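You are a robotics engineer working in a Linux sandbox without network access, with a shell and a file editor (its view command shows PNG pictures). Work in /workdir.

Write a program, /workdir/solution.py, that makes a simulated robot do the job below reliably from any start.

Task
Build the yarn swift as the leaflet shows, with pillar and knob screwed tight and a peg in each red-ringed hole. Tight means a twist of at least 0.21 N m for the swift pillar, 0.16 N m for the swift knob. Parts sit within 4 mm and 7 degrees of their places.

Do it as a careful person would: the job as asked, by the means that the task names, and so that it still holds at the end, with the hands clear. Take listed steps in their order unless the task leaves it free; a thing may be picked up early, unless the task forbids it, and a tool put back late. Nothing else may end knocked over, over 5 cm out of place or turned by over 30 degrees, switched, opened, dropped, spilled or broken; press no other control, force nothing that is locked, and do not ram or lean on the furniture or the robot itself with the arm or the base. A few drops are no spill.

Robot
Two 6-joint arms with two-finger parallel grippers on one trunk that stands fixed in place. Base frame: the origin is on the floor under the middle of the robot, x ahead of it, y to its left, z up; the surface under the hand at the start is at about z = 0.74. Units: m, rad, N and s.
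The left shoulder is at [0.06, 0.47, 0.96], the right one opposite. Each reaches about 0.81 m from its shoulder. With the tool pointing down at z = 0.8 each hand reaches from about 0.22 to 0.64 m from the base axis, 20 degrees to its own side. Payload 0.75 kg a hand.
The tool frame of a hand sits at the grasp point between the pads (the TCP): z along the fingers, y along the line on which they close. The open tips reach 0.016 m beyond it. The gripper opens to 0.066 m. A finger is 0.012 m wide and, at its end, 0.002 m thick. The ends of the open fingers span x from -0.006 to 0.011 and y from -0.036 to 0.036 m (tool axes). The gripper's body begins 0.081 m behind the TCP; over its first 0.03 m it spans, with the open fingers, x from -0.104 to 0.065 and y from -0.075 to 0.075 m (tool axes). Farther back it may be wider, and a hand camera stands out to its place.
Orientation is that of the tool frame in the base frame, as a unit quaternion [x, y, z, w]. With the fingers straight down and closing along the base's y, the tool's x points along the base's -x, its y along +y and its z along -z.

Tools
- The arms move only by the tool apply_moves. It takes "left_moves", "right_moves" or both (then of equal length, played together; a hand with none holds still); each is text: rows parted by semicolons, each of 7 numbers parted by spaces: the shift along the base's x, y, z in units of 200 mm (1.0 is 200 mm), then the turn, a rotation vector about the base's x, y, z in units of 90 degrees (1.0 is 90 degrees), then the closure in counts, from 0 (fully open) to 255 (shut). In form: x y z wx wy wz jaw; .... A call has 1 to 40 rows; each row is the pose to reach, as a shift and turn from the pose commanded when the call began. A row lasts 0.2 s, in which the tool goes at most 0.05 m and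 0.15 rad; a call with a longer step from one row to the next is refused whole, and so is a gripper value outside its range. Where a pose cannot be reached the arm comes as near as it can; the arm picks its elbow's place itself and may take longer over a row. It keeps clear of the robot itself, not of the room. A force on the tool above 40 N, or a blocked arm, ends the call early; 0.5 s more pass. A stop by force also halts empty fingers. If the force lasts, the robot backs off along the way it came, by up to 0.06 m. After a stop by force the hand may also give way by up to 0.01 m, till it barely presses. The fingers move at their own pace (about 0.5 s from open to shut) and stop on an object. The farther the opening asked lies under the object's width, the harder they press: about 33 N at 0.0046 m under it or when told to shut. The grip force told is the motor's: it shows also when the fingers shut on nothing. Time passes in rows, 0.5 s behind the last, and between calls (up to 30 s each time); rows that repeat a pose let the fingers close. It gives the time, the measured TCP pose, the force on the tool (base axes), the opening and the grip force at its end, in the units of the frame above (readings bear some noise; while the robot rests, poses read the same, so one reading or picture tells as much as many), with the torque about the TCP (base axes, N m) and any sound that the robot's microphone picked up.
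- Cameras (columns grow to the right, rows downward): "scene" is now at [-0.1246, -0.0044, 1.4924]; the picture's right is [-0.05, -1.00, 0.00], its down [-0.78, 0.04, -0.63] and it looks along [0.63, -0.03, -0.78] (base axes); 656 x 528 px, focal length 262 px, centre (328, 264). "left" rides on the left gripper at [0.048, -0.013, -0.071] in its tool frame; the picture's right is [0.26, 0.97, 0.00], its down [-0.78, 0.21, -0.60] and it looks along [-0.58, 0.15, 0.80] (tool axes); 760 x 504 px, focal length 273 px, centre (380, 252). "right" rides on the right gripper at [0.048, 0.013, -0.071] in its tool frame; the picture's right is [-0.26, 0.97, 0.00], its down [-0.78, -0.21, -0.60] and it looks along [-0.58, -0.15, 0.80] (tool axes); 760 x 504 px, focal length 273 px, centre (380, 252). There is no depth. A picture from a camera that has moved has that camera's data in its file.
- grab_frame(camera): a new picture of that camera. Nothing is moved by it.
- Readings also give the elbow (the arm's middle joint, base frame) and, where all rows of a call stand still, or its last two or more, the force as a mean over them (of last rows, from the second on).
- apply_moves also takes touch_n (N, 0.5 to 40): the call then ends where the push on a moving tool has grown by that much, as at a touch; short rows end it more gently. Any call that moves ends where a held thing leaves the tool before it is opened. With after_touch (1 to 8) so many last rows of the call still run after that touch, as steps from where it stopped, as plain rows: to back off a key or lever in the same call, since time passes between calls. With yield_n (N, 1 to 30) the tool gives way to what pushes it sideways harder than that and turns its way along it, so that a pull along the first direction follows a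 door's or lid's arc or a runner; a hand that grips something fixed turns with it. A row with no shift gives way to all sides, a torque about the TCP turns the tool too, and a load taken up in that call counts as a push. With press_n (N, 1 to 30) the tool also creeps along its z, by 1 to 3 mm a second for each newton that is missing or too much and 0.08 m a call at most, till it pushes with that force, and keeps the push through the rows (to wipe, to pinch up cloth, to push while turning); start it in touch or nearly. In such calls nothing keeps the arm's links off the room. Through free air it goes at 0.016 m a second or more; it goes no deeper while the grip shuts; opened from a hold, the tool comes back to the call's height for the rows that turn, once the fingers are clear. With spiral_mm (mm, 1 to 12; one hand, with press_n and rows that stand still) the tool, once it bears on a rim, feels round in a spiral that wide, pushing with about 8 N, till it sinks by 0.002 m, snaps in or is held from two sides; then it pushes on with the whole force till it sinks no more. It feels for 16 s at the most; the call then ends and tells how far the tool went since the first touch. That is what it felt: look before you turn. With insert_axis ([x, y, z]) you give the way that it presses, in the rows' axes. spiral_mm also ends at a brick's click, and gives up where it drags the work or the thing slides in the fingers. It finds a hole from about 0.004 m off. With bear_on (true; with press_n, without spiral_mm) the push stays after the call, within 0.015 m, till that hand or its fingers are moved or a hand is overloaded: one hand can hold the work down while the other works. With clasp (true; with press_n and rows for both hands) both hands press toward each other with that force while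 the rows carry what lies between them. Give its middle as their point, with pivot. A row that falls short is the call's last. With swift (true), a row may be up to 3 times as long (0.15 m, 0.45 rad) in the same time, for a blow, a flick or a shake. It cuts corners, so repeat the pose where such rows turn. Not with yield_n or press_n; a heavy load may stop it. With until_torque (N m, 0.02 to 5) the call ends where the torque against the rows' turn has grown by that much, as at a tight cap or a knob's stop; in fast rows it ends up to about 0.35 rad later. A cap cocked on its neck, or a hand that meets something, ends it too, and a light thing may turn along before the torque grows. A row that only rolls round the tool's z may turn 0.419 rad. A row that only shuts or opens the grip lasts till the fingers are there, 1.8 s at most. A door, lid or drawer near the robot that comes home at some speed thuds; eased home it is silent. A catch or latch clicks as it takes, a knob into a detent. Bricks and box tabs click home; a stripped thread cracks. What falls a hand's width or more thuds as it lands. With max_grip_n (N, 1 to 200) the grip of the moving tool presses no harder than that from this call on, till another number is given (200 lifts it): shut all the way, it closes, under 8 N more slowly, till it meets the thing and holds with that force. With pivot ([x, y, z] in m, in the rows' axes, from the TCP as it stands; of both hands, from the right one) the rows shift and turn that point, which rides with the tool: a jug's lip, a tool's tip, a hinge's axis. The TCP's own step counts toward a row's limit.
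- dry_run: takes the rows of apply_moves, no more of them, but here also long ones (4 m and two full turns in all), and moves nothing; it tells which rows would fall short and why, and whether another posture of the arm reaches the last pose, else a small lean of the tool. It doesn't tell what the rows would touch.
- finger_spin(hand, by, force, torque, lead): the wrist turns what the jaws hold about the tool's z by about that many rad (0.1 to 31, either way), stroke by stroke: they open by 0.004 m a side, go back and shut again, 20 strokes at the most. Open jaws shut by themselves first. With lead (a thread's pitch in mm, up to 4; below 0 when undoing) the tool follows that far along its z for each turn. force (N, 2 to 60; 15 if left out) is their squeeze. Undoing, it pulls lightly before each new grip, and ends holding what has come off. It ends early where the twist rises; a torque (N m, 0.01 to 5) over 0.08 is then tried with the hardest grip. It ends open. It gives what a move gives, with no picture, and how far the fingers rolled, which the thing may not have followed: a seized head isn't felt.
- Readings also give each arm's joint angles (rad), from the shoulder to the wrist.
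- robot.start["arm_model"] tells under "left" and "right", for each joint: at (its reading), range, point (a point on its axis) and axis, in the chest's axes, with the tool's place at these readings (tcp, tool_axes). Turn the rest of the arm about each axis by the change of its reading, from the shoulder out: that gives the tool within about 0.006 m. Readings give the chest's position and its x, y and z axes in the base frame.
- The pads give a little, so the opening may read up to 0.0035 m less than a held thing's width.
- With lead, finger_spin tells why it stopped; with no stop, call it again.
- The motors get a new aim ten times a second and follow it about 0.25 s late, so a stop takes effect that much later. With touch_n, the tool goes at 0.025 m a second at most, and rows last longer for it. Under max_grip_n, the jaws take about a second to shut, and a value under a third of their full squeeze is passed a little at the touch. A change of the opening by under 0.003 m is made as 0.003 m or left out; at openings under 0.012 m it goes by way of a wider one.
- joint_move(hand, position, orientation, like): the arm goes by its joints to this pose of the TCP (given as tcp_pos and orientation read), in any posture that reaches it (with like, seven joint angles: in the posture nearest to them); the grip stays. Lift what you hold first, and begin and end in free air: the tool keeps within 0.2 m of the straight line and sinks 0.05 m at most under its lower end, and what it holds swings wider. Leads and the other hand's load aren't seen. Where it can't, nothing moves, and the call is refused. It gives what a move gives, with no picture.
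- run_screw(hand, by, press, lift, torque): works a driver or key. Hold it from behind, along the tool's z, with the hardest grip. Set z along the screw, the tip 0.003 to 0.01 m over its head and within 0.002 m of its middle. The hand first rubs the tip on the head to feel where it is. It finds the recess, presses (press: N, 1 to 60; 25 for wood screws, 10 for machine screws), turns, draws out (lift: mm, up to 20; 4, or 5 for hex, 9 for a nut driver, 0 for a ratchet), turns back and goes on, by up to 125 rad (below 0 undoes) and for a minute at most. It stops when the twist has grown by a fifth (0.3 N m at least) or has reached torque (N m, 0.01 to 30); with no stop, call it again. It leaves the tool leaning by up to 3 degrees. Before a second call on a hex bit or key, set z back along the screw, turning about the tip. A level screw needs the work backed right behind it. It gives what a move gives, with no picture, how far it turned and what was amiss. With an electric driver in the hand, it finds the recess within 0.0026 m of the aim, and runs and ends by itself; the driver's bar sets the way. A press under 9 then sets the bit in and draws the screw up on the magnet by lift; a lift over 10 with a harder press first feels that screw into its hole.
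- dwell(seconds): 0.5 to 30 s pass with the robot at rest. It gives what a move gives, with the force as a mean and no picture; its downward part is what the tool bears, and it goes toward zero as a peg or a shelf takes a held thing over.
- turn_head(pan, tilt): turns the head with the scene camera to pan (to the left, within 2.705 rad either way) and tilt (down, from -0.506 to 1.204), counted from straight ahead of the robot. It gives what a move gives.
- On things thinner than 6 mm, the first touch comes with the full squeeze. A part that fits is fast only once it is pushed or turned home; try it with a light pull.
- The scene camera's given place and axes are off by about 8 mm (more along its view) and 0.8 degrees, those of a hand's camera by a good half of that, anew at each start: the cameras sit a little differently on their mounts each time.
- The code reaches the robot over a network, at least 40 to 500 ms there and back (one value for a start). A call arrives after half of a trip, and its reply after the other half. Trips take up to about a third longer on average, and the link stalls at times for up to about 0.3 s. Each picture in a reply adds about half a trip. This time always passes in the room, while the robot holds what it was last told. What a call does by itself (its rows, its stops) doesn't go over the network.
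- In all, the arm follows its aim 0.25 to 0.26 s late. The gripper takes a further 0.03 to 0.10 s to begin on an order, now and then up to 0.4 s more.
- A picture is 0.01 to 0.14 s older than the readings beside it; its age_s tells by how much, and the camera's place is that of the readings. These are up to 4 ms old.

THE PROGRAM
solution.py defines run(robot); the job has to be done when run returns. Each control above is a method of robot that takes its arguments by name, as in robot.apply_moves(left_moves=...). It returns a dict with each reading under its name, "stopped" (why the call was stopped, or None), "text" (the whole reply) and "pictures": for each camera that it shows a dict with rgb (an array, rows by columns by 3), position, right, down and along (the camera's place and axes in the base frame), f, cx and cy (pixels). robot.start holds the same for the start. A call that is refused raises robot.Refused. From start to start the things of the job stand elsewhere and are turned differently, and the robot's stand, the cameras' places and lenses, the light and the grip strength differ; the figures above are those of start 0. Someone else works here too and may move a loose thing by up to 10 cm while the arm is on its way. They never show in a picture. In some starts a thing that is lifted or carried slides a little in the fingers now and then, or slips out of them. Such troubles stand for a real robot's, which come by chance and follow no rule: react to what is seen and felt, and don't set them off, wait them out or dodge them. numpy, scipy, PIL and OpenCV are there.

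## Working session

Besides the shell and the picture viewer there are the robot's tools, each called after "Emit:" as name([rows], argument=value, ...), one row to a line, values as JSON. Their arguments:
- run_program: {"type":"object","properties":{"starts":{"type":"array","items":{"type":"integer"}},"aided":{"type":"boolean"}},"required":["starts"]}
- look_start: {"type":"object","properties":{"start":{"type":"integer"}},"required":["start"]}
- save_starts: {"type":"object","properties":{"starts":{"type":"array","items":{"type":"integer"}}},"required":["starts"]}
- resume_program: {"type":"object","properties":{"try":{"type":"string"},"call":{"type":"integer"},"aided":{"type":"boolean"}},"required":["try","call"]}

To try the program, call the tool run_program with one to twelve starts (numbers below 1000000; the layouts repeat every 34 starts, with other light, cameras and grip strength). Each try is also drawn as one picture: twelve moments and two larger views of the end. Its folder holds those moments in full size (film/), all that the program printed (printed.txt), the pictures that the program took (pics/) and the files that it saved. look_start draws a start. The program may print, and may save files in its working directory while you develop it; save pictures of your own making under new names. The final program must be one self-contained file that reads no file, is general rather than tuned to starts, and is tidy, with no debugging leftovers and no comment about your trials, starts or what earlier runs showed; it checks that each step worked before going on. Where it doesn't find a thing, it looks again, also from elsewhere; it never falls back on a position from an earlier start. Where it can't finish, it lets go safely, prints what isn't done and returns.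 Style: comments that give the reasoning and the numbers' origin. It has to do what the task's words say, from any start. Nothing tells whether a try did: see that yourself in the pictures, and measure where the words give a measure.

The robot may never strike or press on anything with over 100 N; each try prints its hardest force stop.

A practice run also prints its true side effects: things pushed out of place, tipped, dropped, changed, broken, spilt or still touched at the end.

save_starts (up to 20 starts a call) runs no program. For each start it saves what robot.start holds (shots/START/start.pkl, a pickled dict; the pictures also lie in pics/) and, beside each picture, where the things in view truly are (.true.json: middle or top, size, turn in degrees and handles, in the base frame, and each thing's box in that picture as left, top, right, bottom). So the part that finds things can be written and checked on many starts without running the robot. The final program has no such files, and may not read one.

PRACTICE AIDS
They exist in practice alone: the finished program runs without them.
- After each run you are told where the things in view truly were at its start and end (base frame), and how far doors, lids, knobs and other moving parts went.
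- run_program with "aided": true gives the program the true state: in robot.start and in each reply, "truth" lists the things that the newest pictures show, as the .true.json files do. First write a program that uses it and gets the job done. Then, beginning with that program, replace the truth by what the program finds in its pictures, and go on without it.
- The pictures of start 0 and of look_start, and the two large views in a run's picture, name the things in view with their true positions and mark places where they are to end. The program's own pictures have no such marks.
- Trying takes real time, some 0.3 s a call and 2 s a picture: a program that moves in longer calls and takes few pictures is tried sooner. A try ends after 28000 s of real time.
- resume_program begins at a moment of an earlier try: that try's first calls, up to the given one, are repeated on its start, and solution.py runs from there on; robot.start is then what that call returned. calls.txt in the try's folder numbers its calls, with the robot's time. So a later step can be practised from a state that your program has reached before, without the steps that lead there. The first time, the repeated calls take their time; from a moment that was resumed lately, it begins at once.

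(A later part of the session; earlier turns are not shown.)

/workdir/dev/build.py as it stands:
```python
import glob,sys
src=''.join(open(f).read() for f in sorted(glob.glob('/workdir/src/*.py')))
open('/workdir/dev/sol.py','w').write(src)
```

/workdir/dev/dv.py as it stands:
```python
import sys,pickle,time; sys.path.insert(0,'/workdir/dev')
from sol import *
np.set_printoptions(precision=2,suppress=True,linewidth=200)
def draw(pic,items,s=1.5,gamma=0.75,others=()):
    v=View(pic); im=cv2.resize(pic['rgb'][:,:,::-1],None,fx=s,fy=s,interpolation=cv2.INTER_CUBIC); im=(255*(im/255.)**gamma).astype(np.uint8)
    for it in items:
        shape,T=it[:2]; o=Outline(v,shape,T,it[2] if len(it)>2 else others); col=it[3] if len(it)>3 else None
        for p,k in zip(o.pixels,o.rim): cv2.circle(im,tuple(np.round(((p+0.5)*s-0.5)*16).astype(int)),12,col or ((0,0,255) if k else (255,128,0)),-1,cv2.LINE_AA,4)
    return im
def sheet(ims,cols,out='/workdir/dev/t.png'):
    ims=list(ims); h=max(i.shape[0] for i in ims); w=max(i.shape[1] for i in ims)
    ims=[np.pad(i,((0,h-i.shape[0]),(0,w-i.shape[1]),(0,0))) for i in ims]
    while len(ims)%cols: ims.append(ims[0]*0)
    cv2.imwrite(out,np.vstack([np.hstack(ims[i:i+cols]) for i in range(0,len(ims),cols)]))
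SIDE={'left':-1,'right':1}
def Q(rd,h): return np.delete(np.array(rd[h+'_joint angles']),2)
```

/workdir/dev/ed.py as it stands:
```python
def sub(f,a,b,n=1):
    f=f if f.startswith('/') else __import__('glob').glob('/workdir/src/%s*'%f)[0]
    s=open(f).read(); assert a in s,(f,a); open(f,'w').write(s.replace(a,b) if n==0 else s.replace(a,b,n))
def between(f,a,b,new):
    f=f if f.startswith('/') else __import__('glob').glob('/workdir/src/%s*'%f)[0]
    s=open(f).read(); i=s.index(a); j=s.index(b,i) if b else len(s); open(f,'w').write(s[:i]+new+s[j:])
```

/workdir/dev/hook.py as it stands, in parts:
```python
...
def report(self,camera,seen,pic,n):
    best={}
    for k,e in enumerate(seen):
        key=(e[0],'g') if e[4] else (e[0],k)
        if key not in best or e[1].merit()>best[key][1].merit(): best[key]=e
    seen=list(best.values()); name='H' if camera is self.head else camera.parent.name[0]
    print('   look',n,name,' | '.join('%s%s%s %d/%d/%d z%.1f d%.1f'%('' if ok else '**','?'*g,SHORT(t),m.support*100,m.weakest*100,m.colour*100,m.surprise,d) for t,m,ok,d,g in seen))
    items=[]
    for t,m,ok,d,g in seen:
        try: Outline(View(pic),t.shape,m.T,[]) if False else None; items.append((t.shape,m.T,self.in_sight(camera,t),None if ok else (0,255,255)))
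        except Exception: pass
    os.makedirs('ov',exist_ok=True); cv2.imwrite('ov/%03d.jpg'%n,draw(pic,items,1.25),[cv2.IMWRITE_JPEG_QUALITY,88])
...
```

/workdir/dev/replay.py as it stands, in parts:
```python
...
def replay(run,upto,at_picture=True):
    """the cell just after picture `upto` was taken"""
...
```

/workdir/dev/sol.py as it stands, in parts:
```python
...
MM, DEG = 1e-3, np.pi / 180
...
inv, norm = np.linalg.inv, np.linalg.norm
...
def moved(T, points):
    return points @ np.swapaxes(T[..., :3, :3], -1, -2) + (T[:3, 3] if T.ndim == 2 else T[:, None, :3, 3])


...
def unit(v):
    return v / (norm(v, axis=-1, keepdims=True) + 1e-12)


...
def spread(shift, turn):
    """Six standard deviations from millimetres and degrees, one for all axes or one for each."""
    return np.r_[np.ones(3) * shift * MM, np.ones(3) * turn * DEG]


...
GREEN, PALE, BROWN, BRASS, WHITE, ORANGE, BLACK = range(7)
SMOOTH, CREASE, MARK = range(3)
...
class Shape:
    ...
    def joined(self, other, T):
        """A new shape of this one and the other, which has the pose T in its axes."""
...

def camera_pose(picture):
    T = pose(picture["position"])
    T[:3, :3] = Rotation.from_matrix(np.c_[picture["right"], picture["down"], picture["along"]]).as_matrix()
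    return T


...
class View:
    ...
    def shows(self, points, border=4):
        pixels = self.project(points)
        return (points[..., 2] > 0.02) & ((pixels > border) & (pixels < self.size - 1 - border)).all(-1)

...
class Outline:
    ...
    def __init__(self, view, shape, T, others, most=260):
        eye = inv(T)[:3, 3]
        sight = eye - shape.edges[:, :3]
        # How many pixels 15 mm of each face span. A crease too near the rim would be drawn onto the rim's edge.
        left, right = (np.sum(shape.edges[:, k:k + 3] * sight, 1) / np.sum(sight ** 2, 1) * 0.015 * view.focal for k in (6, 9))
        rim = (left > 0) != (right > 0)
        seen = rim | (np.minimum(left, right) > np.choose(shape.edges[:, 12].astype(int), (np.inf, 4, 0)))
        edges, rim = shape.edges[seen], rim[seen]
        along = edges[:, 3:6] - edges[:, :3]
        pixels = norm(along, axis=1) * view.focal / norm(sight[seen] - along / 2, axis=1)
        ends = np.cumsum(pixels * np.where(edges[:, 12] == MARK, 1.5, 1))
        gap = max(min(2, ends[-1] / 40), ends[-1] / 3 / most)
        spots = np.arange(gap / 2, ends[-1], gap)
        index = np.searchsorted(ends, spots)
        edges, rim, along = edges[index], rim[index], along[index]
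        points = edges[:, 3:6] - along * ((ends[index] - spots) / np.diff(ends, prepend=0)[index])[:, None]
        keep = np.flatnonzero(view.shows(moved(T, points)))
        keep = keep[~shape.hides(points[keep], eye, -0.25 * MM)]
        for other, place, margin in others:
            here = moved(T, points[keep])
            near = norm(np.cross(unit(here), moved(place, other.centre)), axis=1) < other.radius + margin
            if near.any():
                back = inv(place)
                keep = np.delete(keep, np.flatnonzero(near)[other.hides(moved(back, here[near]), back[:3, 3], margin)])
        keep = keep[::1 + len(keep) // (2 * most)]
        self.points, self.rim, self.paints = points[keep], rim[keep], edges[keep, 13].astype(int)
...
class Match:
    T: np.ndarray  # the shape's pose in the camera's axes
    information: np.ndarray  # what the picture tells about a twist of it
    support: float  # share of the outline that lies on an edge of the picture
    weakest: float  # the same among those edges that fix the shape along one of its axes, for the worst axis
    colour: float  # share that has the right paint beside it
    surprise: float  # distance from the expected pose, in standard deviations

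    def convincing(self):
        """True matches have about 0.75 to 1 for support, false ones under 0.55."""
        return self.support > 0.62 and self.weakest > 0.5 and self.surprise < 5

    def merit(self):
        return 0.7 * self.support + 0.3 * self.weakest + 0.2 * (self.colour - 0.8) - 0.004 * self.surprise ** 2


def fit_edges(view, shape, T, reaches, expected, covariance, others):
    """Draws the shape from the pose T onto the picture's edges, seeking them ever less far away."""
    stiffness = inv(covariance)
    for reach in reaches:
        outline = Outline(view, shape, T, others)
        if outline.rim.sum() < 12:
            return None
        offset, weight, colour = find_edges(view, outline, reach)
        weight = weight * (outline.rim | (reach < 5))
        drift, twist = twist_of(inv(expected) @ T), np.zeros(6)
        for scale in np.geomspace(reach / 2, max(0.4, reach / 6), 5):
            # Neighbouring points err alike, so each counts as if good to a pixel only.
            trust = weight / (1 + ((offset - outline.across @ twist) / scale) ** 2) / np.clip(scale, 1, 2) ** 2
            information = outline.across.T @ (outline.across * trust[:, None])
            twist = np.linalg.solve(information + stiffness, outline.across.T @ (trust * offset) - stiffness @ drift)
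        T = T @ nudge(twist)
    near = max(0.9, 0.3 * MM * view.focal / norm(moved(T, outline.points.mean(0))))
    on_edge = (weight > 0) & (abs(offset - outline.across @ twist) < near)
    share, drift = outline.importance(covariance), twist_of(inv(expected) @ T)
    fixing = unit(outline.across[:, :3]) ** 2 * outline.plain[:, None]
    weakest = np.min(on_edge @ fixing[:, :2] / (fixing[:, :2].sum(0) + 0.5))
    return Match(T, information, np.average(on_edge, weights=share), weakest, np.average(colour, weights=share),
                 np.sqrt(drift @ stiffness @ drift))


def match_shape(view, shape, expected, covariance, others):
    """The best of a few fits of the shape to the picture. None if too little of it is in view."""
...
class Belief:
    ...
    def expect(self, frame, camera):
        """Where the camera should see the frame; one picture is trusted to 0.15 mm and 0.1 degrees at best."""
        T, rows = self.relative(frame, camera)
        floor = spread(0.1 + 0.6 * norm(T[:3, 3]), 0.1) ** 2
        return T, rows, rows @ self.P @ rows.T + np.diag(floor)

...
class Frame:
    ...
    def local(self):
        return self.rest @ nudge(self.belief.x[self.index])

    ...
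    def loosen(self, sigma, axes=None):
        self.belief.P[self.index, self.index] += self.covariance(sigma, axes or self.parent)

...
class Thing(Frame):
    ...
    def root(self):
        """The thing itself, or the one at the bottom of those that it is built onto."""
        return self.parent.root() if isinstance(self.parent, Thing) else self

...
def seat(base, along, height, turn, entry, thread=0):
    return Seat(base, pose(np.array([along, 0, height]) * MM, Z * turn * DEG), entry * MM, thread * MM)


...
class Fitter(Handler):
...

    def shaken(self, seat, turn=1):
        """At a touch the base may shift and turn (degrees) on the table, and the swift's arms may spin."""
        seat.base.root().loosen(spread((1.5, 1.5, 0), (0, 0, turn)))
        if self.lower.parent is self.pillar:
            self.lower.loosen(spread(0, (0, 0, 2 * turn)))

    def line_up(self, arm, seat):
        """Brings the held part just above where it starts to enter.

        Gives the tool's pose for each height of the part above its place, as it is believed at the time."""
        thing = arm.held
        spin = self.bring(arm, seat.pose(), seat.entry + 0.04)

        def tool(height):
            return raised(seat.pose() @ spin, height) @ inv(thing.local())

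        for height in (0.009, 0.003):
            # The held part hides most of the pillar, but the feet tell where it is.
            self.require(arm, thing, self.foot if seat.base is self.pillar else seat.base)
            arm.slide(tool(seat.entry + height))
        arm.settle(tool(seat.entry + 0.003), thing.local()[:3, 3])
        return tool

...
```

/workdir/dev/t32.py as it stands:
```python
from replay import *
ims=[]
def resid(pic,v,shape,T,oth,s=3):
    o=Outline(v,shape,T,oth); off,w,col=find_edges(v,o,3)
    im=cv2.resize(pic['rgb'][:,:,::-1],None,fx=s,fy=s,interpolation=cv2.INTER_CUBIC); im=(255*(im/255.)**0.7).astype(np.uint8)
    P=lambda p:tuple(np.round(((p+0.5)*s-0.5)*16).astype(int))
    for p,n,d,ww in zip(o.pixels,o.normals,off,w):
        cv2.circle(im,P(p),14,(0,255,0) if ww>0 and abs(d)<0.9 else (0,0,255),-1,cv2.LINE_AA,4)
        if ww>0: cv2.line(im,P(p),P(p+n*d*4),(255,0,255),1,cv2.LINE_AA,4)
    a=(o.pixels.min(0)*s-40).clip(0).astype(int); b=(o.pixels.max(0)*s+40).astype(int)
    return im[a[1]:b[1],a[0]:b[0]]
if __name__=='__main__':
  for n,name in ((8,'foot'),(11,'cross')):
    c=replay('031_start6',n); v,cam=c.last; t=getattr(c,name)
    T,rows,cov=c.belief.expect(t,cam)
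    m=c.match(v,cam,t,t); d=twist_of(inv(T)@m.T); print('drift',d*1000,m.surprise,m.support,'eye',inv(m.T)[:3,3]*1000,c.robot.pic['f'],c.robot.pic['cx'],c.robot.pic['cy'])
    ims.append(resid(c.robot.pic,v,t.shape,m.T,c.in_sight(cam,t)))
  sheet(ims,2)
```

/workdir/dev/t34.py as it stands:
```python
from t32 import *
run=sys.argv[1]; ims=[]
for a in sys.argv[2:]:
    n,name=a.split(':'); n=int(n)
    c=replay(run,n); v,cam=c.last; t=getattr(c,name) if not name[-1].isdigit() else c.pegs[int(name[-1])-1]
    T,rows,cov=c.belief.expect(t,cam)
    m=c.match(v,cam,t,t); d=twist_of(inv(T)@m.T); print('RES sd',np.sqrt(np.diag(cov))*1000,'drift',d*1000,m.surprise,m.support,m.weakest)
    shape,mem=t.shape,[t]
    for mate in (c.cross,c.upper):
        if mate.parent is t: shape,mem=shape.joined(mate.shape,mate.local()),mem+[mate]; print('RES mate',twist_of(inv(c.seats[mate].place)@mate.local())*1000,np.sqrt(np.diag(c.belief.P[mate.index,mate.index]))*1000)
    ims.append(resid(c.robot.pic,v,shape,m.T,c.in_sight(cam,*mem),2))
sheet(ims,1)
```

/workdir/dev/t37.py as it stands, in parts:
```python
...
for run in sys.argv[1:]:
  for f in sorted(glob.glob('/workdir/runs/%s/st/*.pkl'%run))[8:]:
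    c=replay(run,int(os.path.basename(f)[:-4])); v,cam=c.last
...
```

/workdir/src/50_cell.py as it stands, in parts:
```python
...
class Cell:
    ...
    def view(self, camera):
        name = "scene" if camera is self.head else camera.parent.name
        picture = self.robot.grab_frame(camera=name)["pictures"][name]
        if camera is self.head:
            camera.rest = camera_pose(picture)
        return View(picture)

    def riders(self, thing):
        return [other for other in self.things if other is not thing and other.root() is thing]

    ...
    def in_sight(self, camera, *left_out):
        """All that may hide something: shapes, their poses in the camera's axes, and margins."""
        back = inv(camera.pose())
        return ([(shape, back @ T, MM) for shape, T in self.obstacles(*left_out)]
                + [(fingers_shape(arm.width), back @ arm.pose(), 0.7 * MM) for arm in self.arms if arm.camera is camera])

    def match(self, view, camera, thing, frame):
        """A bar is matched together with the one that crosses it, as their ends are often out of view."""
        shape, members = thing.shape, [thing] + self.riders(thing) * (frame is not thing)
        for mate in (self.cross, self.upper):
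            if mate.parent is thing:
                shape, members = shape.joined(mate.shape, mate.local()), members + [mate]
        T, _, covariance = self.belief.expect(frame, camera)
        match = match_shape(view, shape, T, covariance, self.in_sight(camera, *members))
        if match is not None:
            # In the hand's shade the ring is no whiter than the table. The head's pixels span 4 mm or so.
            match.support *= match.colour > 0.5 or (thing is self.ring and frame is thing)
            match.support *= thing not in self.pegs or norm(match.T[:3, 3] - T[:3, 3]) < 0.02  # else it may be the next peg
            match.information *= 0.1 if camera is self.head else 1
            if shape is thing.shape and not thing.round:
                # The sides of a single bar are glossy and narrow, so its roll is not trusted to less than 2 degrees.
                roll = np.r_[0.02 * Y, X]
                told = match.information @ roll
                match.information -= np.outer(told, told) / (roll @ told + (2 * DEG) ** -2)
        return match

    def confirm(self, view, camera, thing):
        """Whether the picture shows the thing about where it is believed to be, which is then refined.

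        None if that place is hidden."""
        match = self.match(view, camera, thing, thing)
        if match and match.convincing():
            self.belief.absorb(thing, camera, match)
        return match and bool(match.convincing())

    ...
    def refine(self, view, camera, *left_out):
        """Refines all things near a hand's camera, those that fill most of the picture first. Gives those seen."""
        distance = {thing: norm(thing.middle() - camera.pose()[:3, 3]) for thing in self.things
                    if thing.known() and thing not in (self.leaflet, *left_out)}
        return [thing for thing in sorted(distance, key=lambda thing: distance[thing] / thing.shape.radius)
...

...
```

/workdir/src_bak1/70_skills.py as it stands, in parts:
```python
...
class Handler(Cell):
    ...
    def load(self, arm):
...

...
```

View /workdir/dev/t.png

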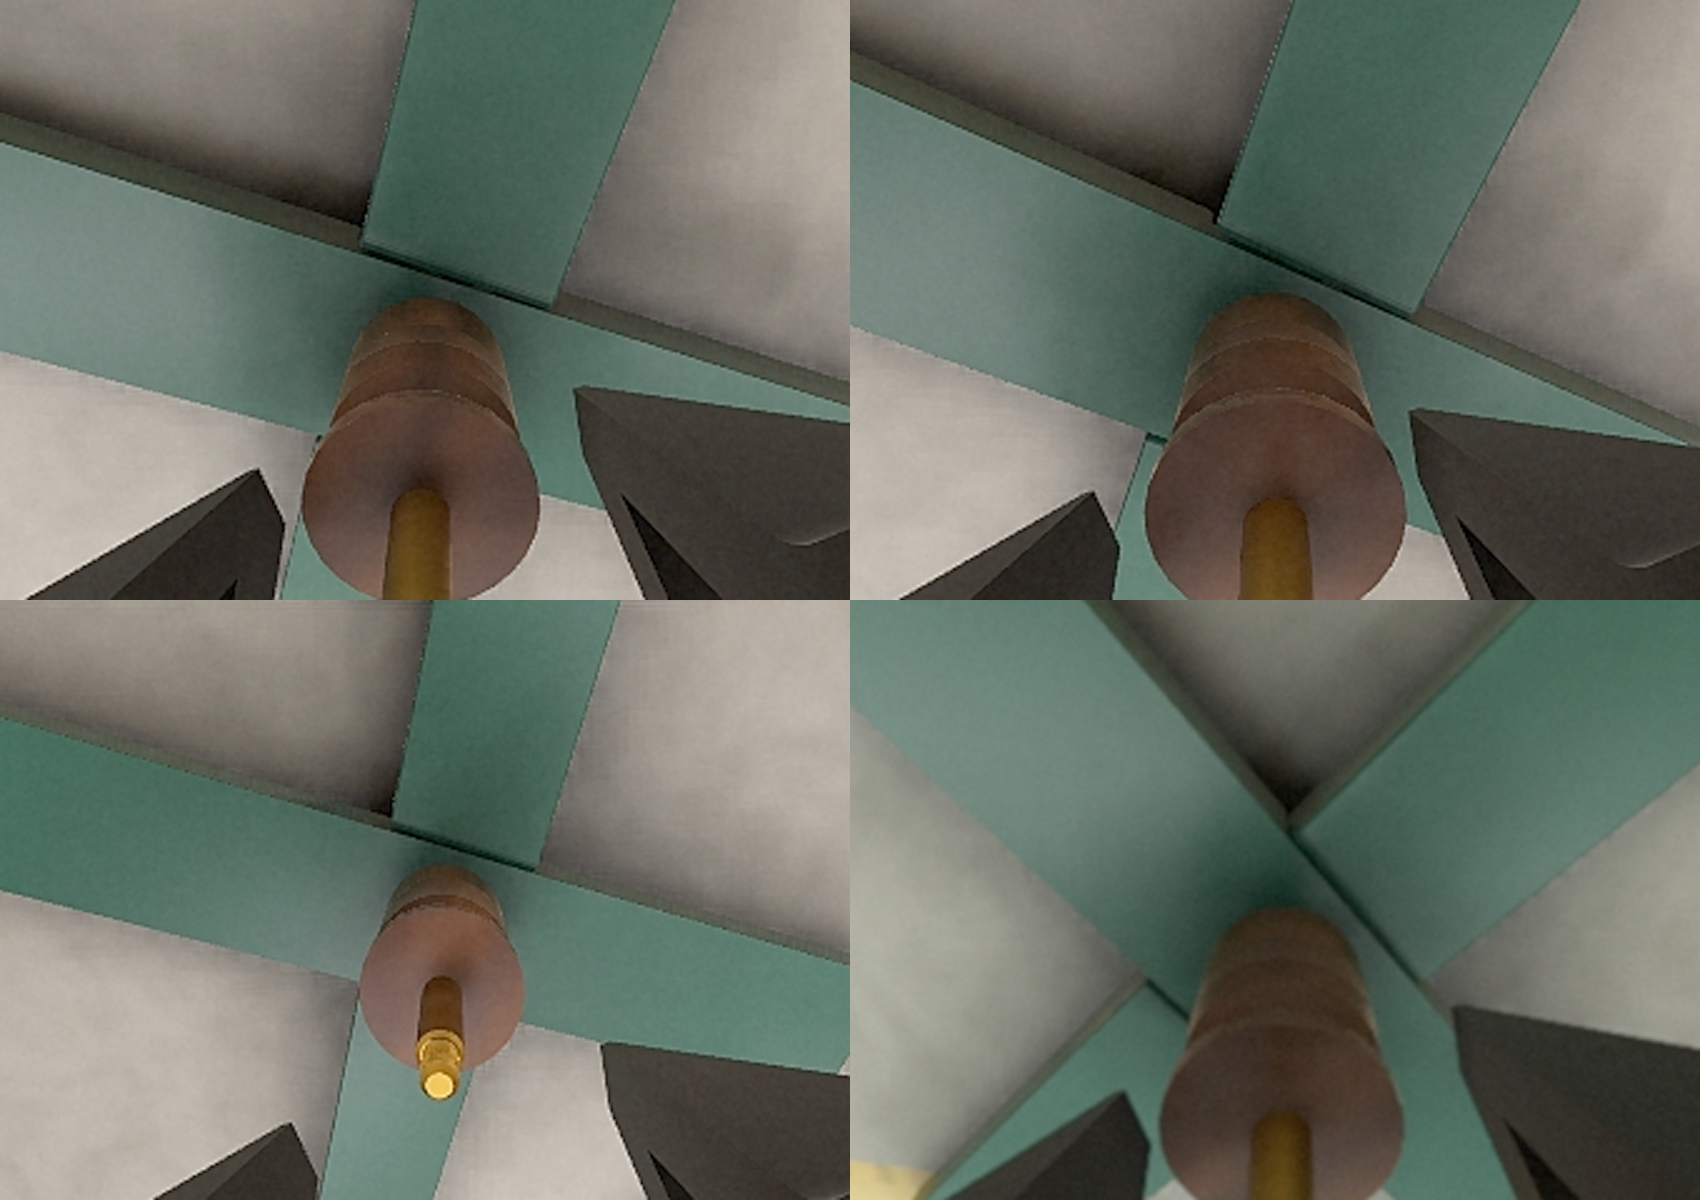

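```bash
cd /workdir/dev; export OMP_NUM_THREADS=1; cat > t39.py <<'EOF'
# match statistics over recorded states
from replay import *
import glob
out=[]
tag=sys.argv[1]
if len(sys.argv)>2 and '=' in sys.argv[2]:
    exec(sys.argv.pop(2),vars(sol))
for run in sys.argv[2:]:
  for f in sorted(glob.glob('/workdir/runs/%s/st/*.pkl'%run),key=lambda f:int(os.path.basename(f)[:-4]))[6:]:
    n=int(os.path.basename(f)[:-4]); c=replay(run,n); v,cam=c.last
    c._seen=[]
    if cam is c.head: continue
    c.refine(v,cam)
    for t,m,ok,d,g in c._seen: out.append((run,n,SHORT(t),m.support,m.weakest,m.surprise,ok))
pickle.dump(out,open('/tmp/ms_%s_%s.pkl'%(tag,sys.argv[2]),'wb'))
EOF
cat > t40.py <<'EOF'
import pickle,glob,sys,numpy as np
R={t:sum((pickle.load(open(f,'rb')) for f in sorted(glob.glob('/tmp/ms_%s_*.pkl'%t))),[]) for t in sys.argv[1:]}
for name in ('foot','cross','lower','upper','block','pillar','ring','knob','p1'):
    for t,r in R.items():
        a=np.array([x[3:] for x in r if x[2]==name],float)
        print('%-7s %-6s n %3d ok %.3f support %s weakest %s z %s'%(name,t,len(a),a[:,3].mean(),np.round(np.percentile(a[:,0],[3,10,25,50]),2),np.round(np.percentile(a[:,1],[3,10,25,50]),2),np.round(np.percentile(a[:,2],[50,75,90,97]),1)))
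EOF
python3 build.py; (time python3 t39.py old 033_start2 033_start4 >/dev/null) 2>&1 | grep real & (python3 t39.py old 033_start6 033_start0 > /dev/null); wait
python3 - <<'EOF'
from ed import *
between('30','        sight = eye - shape.edges[:, :3]','        along = edges','''        sight = eye - shape.edges[:, :3]
        left, right = (np.sum(shape.edges[:, k:k + 3] * sight, 1) > 0 for k in (6, 9))
        seen = (left != right) | left & (shape.edges[:, 12] != SMOOTH)
        edges = shape.edges[seen]
''')
sub('30','''        edges, rim, along = edges[index], rim[index], along[index]
''','''        edges, along = edges[index], along[index]
''')
sub('30','''        keep = np.flatnonzero(view.shows(moved(T, points)))
''','''        facing = np.einsum("nkj,nj->nk", edges[:, 6:12].reshape(-1, 2, 3), unit(eye - points))
        # The green paint is glossy. A side seen at under 13 degrees mirrors the table, so its upper edge is the rim.
        faces = np.sum(facing > SHEEN * (edges[:, 13:] == GREEN), 1)
        # A crease too near the rim would be drawn onto the rim's edge, so 15 mm of either face have to span 4 pixels.
        wide = facing.min(1) * 0.015 * view.focal / norm(eye - points, axis=1) > 4 * (edges[:, 12] == CREASE)
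        rim = faces == 1
        keep = np.flatnonzero((rim | (faces == 2) & wide) & view.shows(moved(T, points)))
''')
sub('30','def camera_pose(picture):','SHEEN = 0.22\n\n\ndef camera_pose(picture):')
EOF
python3 build.py; (python3 t39.py s22 033_start2 033_start4 >/dev/null) & (python3 t39.py s22 033_start6 033_start0 > /dev/null); wait; python3 t40.py old s22
```

```text
real	0m46.477s
foot    old    n 237 ok 0.890 support [0.58 0.72 0.83 0.89] weakest [0.41 0.54 0.67 0.82] z [1.4 2.  2.8 3.5]
foot    s22    n 236 ok 0.945 support [0.69 0.79 0.85 0.91] weakest [0.47 0.53 0.72 0.86] z [1.4 1.9 2.6 3.4]
cross   old    n 223 ok 0.758 support [0.63 0.74 0.89 0.96] weakest [0.   0.   0.66 0.88] z [0.8 1.3 2.7 5.2]
cross   s22    n 224 ok 0.808 support [0.79 0.9  0.95 0.98] weakest [0.   0.   0.74 0.91] z [0.8 1.3 1.9 3.7]
lower   old    n 212 ok 0.901 support [0.43 0.83 0.9  0.95] weakest [0.   0.58 0.8  0.9 ] z [1.1 1.6 2.5 3.2]
lower   s22    n 212 ok 0.896 support [0.44 0.83 0.9  0.95] weakest [0.   0.57 0.81 0.9 ] z [1.1 1.6 2.5 3.2]
upper   old    n 160 ok 0.900 support [0.   0.82 0.93 0.97] weakest [0.13 0.66 0.84 0.92] z [0.6 1.1 1.4 2.4]
upper   s22    n 160 ok 0.900 support [0.   0.83 0.92 0.97] weakest [0.11 0.66 0.84 0.92] z [0.6 1.1 1.5 2.4]
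block   old    n 123 ok 0.935 support [0.8  0.89 0.97 0.99] weakest [0.   0.59 0.84 0.94] z [0.9 1.1 1.8 2.7]
block   s22    n 123 ok 0.935 support [0.8  0.87 0.97 0.99] weakest [0.   0.56 0.84 0.94] z [0.9 1.2 1.7 2.6]
pillar  old    n 180 ok 0.889 support [0.   0.71 0.78 0.87] weakest [0.45 0.65 0.75 0.82] z [0.8 1.4 2.  3.8]
pillar  s22    n 180 ok 0.883 support [0.   0.7  0.79 0.86] weakest [0.49 0.66 0.75 0.82] z [0.9 1.3 1.8 2.9]
ring    old    n  60 ok 0.917 support [0.2  0.65 0.86 0.92] weakest [0.21 0.57 0.82 0.88] z [0.7 1.3 1.7 2.4]
ring    s22    n  60 ok 0.933 support [0.21 0.68 0.86 0.93] weakest [0.18 0.61 0.82 0.89] z [0.7 1.3 1.7 2. ]
knob    old    n 103 ok 0.883 support [0.49 0.67 0.8  0.88] weakest [0.31 0.5  0.71 0.82] z [1.2 1.9 2.4 3.5]
knob    s22    n 103 ok 0.893 support [0.49 0.67 0.78 0.89] weakest [0.31 0.51 0.71 0.83] z [1.2 2.  2.4 3.5]
p1      old    n  51 ok 0.980 support [0.86 0.92 0.98 1.  ] weakest [0.6  0.73 0.85 0.92] z [0.9 1.6 2.2 2.5]
p1      s22    n  52 ok 0.981 support [0.88 0.91 0.98 1.  ] weakest [0.59 0.75 0.84 0.92] z [0.9 1.6 2.2 2.5]
```

```bash
cd /workdir/dev; export OMP_NUM_THREADS=1; python3 - <<'EOF'
import pickle,glob
r=sum((pickle.load(open(f,'rb')) for f in sorted(glob.glob('/tmp/ms_s22_*.pkl'))),[])
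print([(x[0][-1],x[1],'%d/%d z%.1f'%(x[3]*100,x[4]*100,x[5])) for x in r if x[2]=='foot' and (x[3]<0.78 or x[4]<0.55 or x[5]>3.3)])
EOF
sed -i 's/^sheet(ims,1)/sheet(ims,2)/' t34.py; python3 t34.py 033_start2 218:foot 354:foot 742:foot 174:foot 2>&1 | grep RES
```

```text
[('2', 159, '84/52 z2.4'), ('2', 174, '82/47 z3.4'), ('2', 192, '82/51 z3.0'), ('2', 290, '83/61 z3.6'), ('2', 354, '80/47 z1.5'), ('2', 363, '72/57 z2.1'), ('2', 368, '77/70 z3.8'), ('2', 380, '79/44 z1.4'), ('2', 388, '79/65 z4.4'), ('2', 398, '81/45 z2.0'), ('2', 583, '74/51 z2.7'), ('2', 645, '68/47 z2.4'), ('2', 654, '81/54 z1.7'), ('2', 683, '69/61 z2.5'), ('2', 742, '75/50 z2.6'), ('2', 760, '71/48 z2.3'), ('2', 824, '75/52 z2.9'), ('2', 886, '78/51 z2.3'), ('2', 950, '75/53 z4.4'), ('2', 1011, '83/50 z3.3'), ('2', 1068, '78/67 z3.4'), ('2', 1109, '84/62 z3.5'), ('6', 33, '99/95 z3.5'), ('6', 176, '72/55 z2.4'), ('6', 195, '71/52 z1.7'), ('6', 211, '68/51 z2.2'), ('6', 247, '64/43 z2.9'), ('6', 265, '65/43 z2.0'), ('6', 281, '65/43 z2.3'), ('6', 300, '61/44 z2.0'), ('6', 318, '62/41 z1.9'), ('6', 353, '61/51 z2.7'), ('6', 371, '77/67 z4.1'), ('0', 238, '73/47 z1.4'), ('0', 410, '88/50 z0.8'), ('0', 425, '92/89 z3.4'), ('0', 638, '80/52 z1.7'), ('0', 640, '73/53 z1.0'), ('0', 648, '72/55 z1.5')]
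RES sd [ 1.92  1.97  0.89  4.15  3.87 52.58] drift [ -0.3    0.8    0.73  -4.23   3.59 -15.17] 1.741274292515622 0.8478222180510991 0.5558807403683464
RES mate [-0.16 -0.04  0.18  0.07 -3.25  0.23] [0.17 0.17 0.17 6.9  2.07 1.33]
RES sd [  1.82   1.91   0.8    3.97   3.47 174.59] drift [ 0.4  -0.14  0.57 -3.73  3.7   0.73] 1.5427899733048338 0.8038955015060723 0.476341841281328
RES mate [-0.23 -0.1   0.1  -3.78 -3.57  0.64] [0.15 0.16 0.16 6.65 1.81 1.2 ]
RES sd [  1.81   2.01   0.8    4.27   3.45 174.58] drift [   0.15    3.53   -0.12    3.3     1.76 -129.3 ] 2.0656191973162366 0.7492210562866427 0.49162638694528243
RES mate [-0.29  0.07  0.02  3.4  -2.84  6.28] [0.11 0.14 0.13 6.01 1.3  0.88]
RES sd [ 1.95  2.    0.91  4.2   4.   52.62] drift [  2.17   4.35   0.46  -1.81   1.87 -29.73] 3.3845711502920457 0.8250020550894109 0.4723656445708946
RES mate [-0.01 -0.03  0.27  1.32 -2.15 -0.29] [0.21 0.18 0.2  7.21 2.51 1.53]
```

View /workdir/dev/t.png

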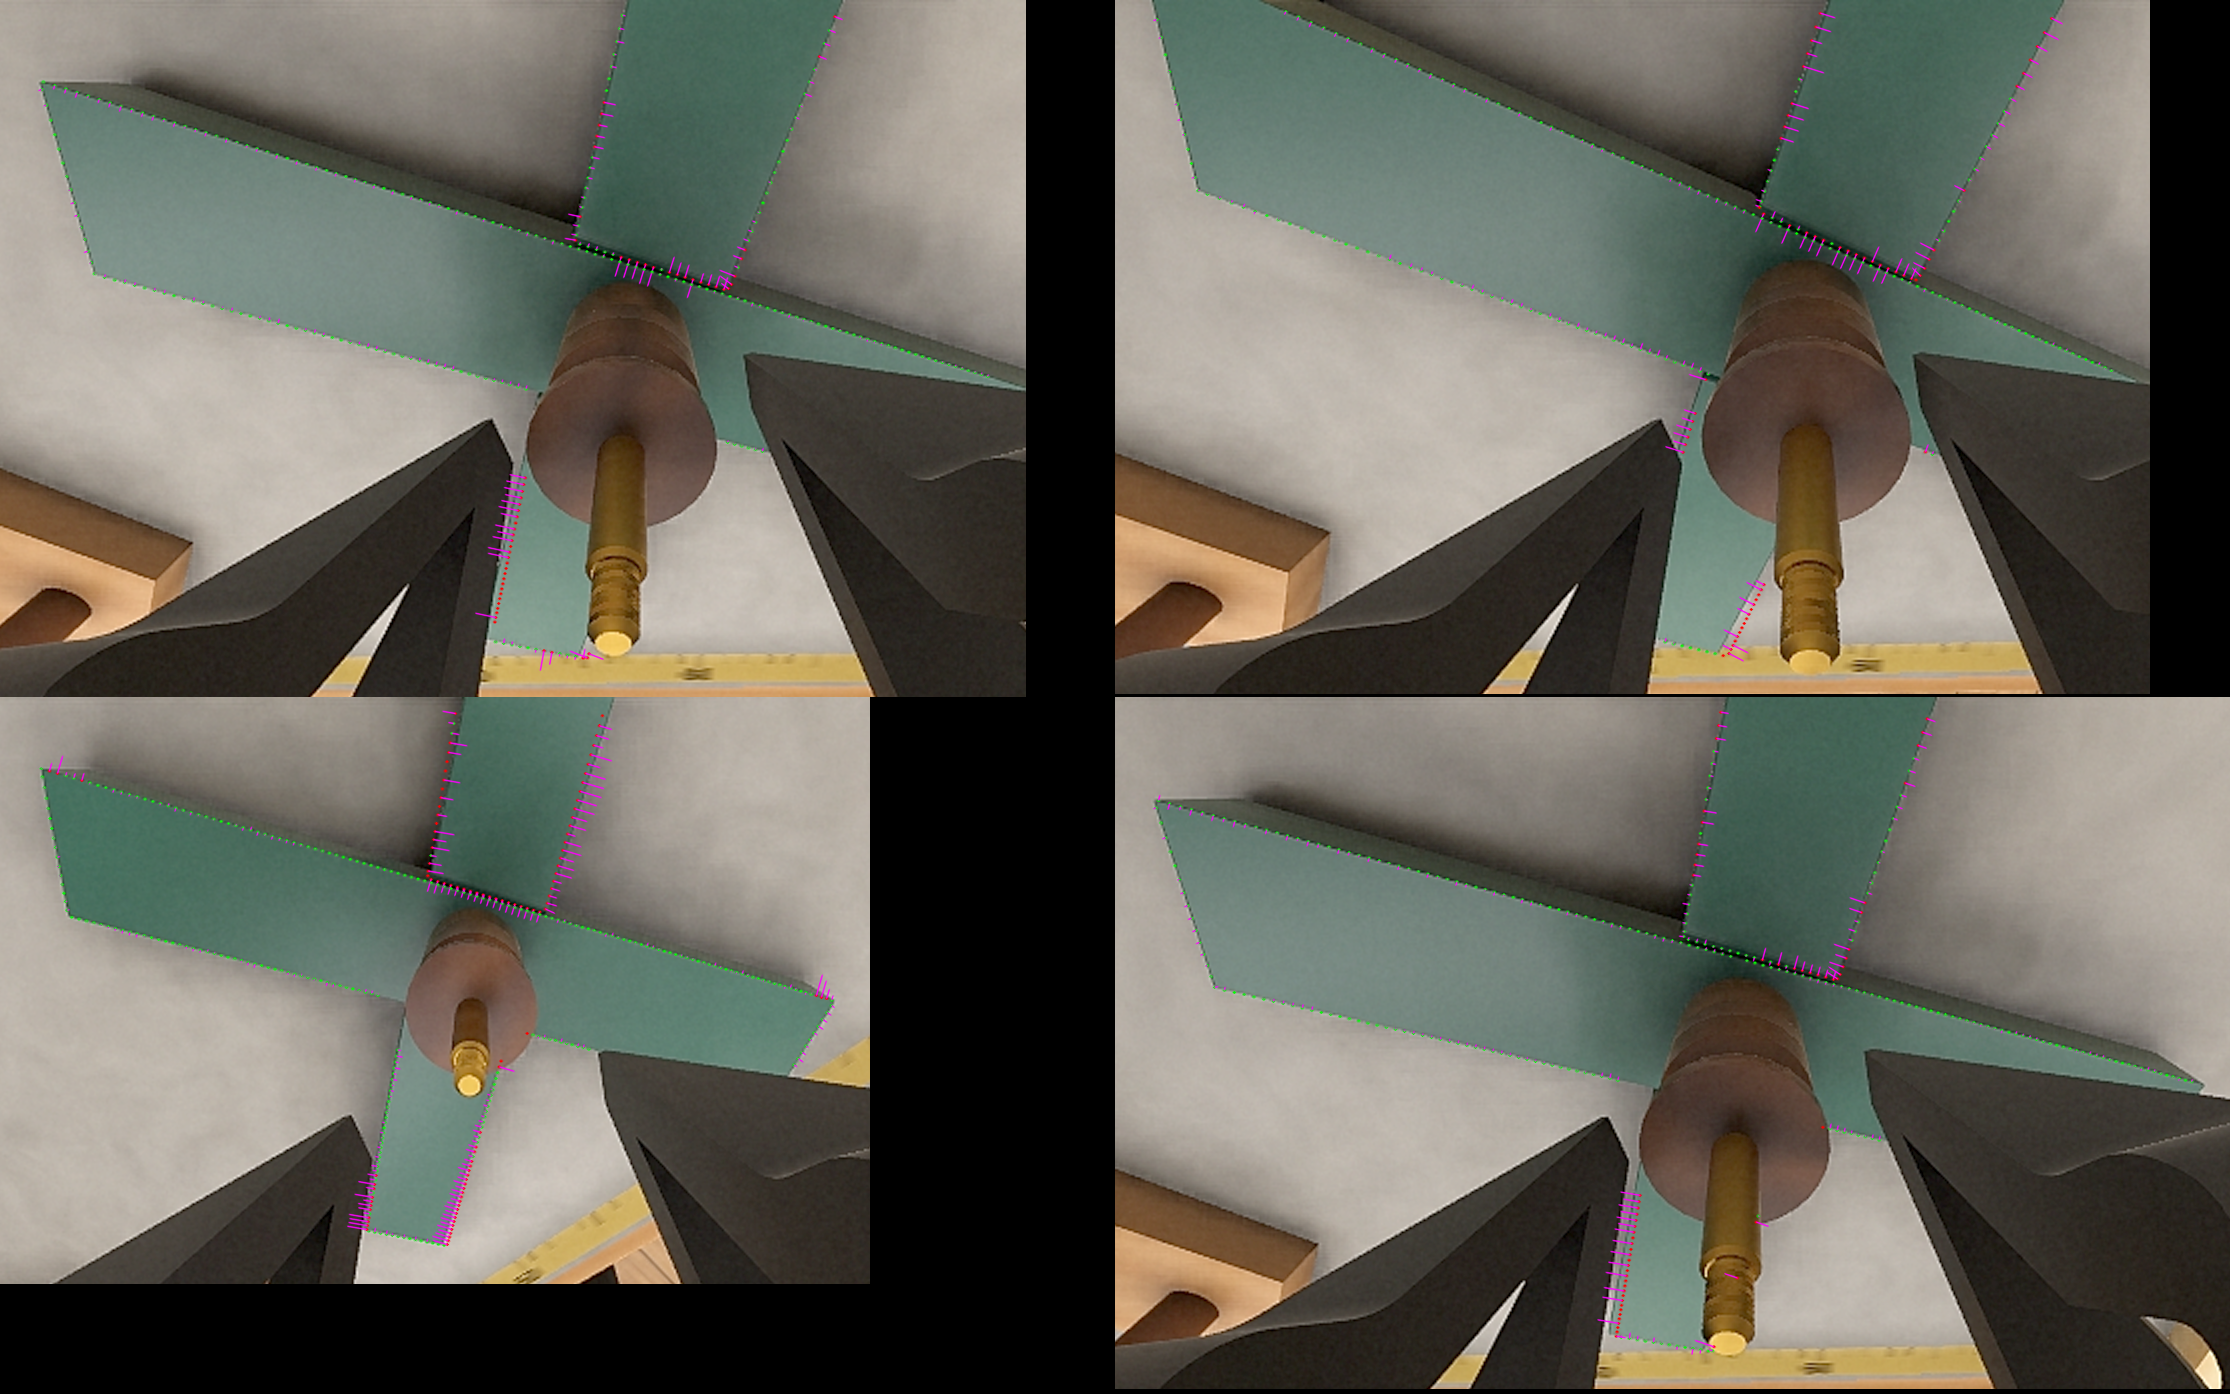

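```bash
cd /workdir/dev; export OMP_NUM_THREADS=1; python3 - <<'EOF'
from ed import *
sub('30','''    weakest: float  # the same among those edges that fix the shape along one of its axes, for the worst axis
''','''    fixed: np.ndarray  # the same among those edges that fix the shape along its x, and along its y
''')
sub('30','self.weakest > 0.5','self.fixed.min() > 0.5')
sub('30','0.3 * self.weakest','0.3 * self.fixed.min()')
sub('30','''    fixing = unit(outline.across[:, :3]) ** 2 * outline.plain[:, None]
    weakest = np.min(on_edge @ fixing[:, :2] / (fixing[:, :2].sum(0) + 0.5))
    return Match(T, information, np.average(on_edge, weights=share), weakest, np.average(colour, weights=share),
                 np.sqrt(drift @ stiffness @ drift))
''','''    fixing = unit(outline.across[:, :3])[:, :2] ** 2 * outline.plain[:, None]
    return Match(T, information, np.average(on_edge, weights=share), on_edge @ fixing / (fixing.sum(0) + 0.5),
                 np.average(colour, weights=share), np.sqrt(drift @ stiffness @ drift))
''')
between('50','    def match(self, view, camera, thing, frame):','    def confirm(self','''    def match(self, view, camera, thing, frame):
        """Matches a thing where it is believed to be, or else at a guess, to which all that rides on it is moved along."""
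        shape, members = thing.shape, [thing] + self.riders(thing) * (frame is not thing)
        if self.cross in members[1:]:
            shape = shape.joined(self.cross.shape, self.cross.local())
        T, _, covariance = self.belief.expect(frame, camera)
        match = match_shape(view, shape, T, covariance, self.in_sight(camera, *members))
        if match is None:
            return None
        # In the hand's shade the ring is no whiter than the table. The head's pixels span 4 mm or so.
        match.support *= match.colour > 0.5 or (thing is self.ring and frame is thing)
        match.support *= thing not in self.pegs or norm(match.T[:3, 3] - T[:3, 3]) < 0.02  # else it may be the next peg
        match.information *= 0.1 if camera is self.head else 1
        if frame is thing and thing in self.twins and self.twins[thing].root() is thing.root():
            match.fixed = match.fixed[1:]  # a bar's ends are often out of view, but the bar that crosses it stands in
        if not thing.round:
            # The sides of a bar are glossy and narrow, so its roll is not trusted to less than 2 degrees.
            roll = np.r_[0.02 * Y, X]
            told = match.information @ roll
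            match.information -= np.outer(told, told) / (roll @ told + (2 * DEG) ** -2)
        return match

''')
between('75','    def shaken(','    def line_up','''    def shaken(self, seat, turn=1):
        """At a touch the base may shift and turn (degrees) on the table, and the swift's arms may spin.

        The notches are a millimetre wider than the bars, which lets one bar turn against the other."""
        base = seat.base.root()
        base.loosen(spread((1.5, 1.5, 0), (0, 0, turn)))
        for bar, angle in ((self.cross, 0.8), (self.lower, 2 * turn), (self.upper, 0.8)):
            if bar.root() is base:
                bar.loosen(spread((0.2, 0.2, 0), (0.3, 0.3, angle)))

''')
sub('/workdir/dev/hook.py','m.weakest*100','m.fixed.min()*100')
sub('/workdir/dev/t39.py','m.weakest','m.fixed.min()')
sub('/workdir/dev/t39.py','    c.refine(v,cam)','''    for bar in (c.cross,c.upper):
        if isinstance(bar.parent,Thing): bar.loosen(spread((0.2, 0.2, 0), (0.3, 0.3, 0.8)))
    c.refine(v,cam)''')
EOF
python3 build.py; (python3 t39.py sep 033_start2 033_start4 >/dev/null) & (python3 t39.py sep 033_start6 033_start0 > /dev/null); wait; python3 t40.py s22 sep;  python3 - <<'EOF'
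import pickle,glob
r=sum((pickle.load(open(f,'rb')) for f in sorted(glob.glob('/tmp/ms_sep_*.pkl'))),[])
print([(x[0][-1],x[1],x[2],'%d/%d z%.1f'%(x[3]*100,x[4]*100,x[5])) for x in r if x[2] in ('foot','cross') and (x[3]<0.72 or x[4]<0.55 or x[5]>3.3)])
EOF
```

```text
foot    s22    n 236 ok 0.945 support [0.69 0.79 0.85 0.91] weakest [0.47 0.53 0.72 0.86] z [1.4 1.9 2.6 3.4]
foot    sep    n 216 ok 0.995 support [0.79 0.85 0.9  0.95] weakest [0.68 0.79 0.85 0.94] z [1.4 1.9 2.5 3.5]
cross   s22    n 224 ok 0.808 support [0.79 0.9  0.95 0.98] weakest [0.   0.   0.74 0.91] z [0.8 1.3 1.9 3.7]
cross   sep    n 223 ok 0.987 support [0.81 0.91 0.95 0.98] weakest [0.69 0.84 0.92 0.96] z [1.  1.6 2.8 3.4]
lower   s22    n 212 ok 0.896 support [0.44 0.83 0.9  0.95] weakest [0.   0.57 0.81 0.9 ] z [1.1 1.6 2.5 3.2]
lower   sep    n 208 ok 0.909 support [0.41 0.86 0.93 0.97] weakest [0.   0.62 0.85 0.94] z [1.  1.6 2.5 3.4]
upper   s22    n 160 ok 0.900 support [0.   0.83 0.92 0.97] weakest [0.11 0.66 0.84 0.92] z [0.6 1.1 1.5 2.4]
upper   sep    n 160 ok 0.912 support [0.   0.81 0.92 0.97] weakest [0.25 0.71 0.86 0.95] z [0.7 1.2 1.6 2.3]
block   s22    n 123 ok 0.935 support [0.8  0.87 0.97 0.99] weakest [0.   0.56 0.84 0.94] z [0.9 1.2 1.7 2.6]
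block   sep    n 123 ok 0.935 support [0.8  0.87 0.97 0.99] weakest [0.   0.56 0.84 0.94] z [0.9 1.1 1.7 2.5]
pillar  s22    n 180 ok 0.883 support [0.   0.7  0.79 0.86] weakest [0.49 0.66 0.75 0.82] z [0.9 1.3 1.8 2.9]
pillar  sep    n 180 ok 0.894 support [0.   0.72 0.79 0.86] weakest [0.48 0.65 0.75 0.82] z [0.9 1.7 2.3 3. ]
ring    s22    n  60 ok 0.933 support [0.21 0.68 0.86 0.93] weakest [0.18 0.61 0.82 0.89] z [0.7 1.3 1.7 2. ]
ring    sep    n  60 ok 0.933 support [0.2  0.67 0.86 0.93] weakest [0.16 0.62 0.82 0.89] z [0.7 1.3 1.8 2.1]
knob    s22    n 103 ok 0.893 support [0.49 0.67 0.78 0.89] weakest [0.31 0.51 0.71 0.83] z [1.2 2.  2.4 3.5]
knob    sep    n 102 ok 0.902 support [0.49 0.67 0.81 0.89] weakest [0.33 0.52 0.75 0.84] z [1.2 1.9 2.4 2.7]
p1      s22    n  52 ok 0.981 support [0.88 0.91 0.98 1.  ] weakest [0.59 0.75 0.84 0.92] z [0.9 1.6 2.2 2.5]
p1      sep    n  52 ok 0.962 support [0.87 0.9  0.98 1.  ] weakest [0.55 0.75 0.84 0.92] z [0.8 1.5 1.9 2.5]
[('2', 368, 'foot', '97/98 z3.8'), ('2', 380, 'foot', '91/87 z3.3'), ('2', 388, 'foot', '99/99 z4.6'), ('2', 950, 'foot', '94/91 z3.6'), ('2', 1068, 'foot', '88/95 z3.4'), ('2', 1109, 'foot', '65/71 z3.6'), ('2', 1111, 'foot', '40/39 z0.7'), ('2', 1131, 'foot', '95/92 z3.8'), ('4', 187, 'cross', '98/98 z3.6'), ('6', 33, 'foot', '99/95 z3.5'), ('6', 85, 'cross', '85/66 z3.5'), ('6', 281, 'cross', '96/95 z3.6'), ('6', 371, 'cross', '97/95 z3.3'), ('0', 51, 'cross', '0/10 z1.6'), ('0', 59, 'cross', '0/4 z0.6'), ('0', 152, 'foot', '90/98 z3.9'), ('0', 185, 'cross', '98/97 z3.5'), ('0', 201, 'cross', '98/98 z3.8'), ('0', 216, 'cross', '97/96 z3.5'), ('0', 238, 'cross', '96/95 z3.5'), ('0', 640, 'cross', '66/68 z0.7'), ('0', 648, 'cross', '60/70 z1.6'), ('0', 767, 'cross', '70/76 z0.7')]
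```

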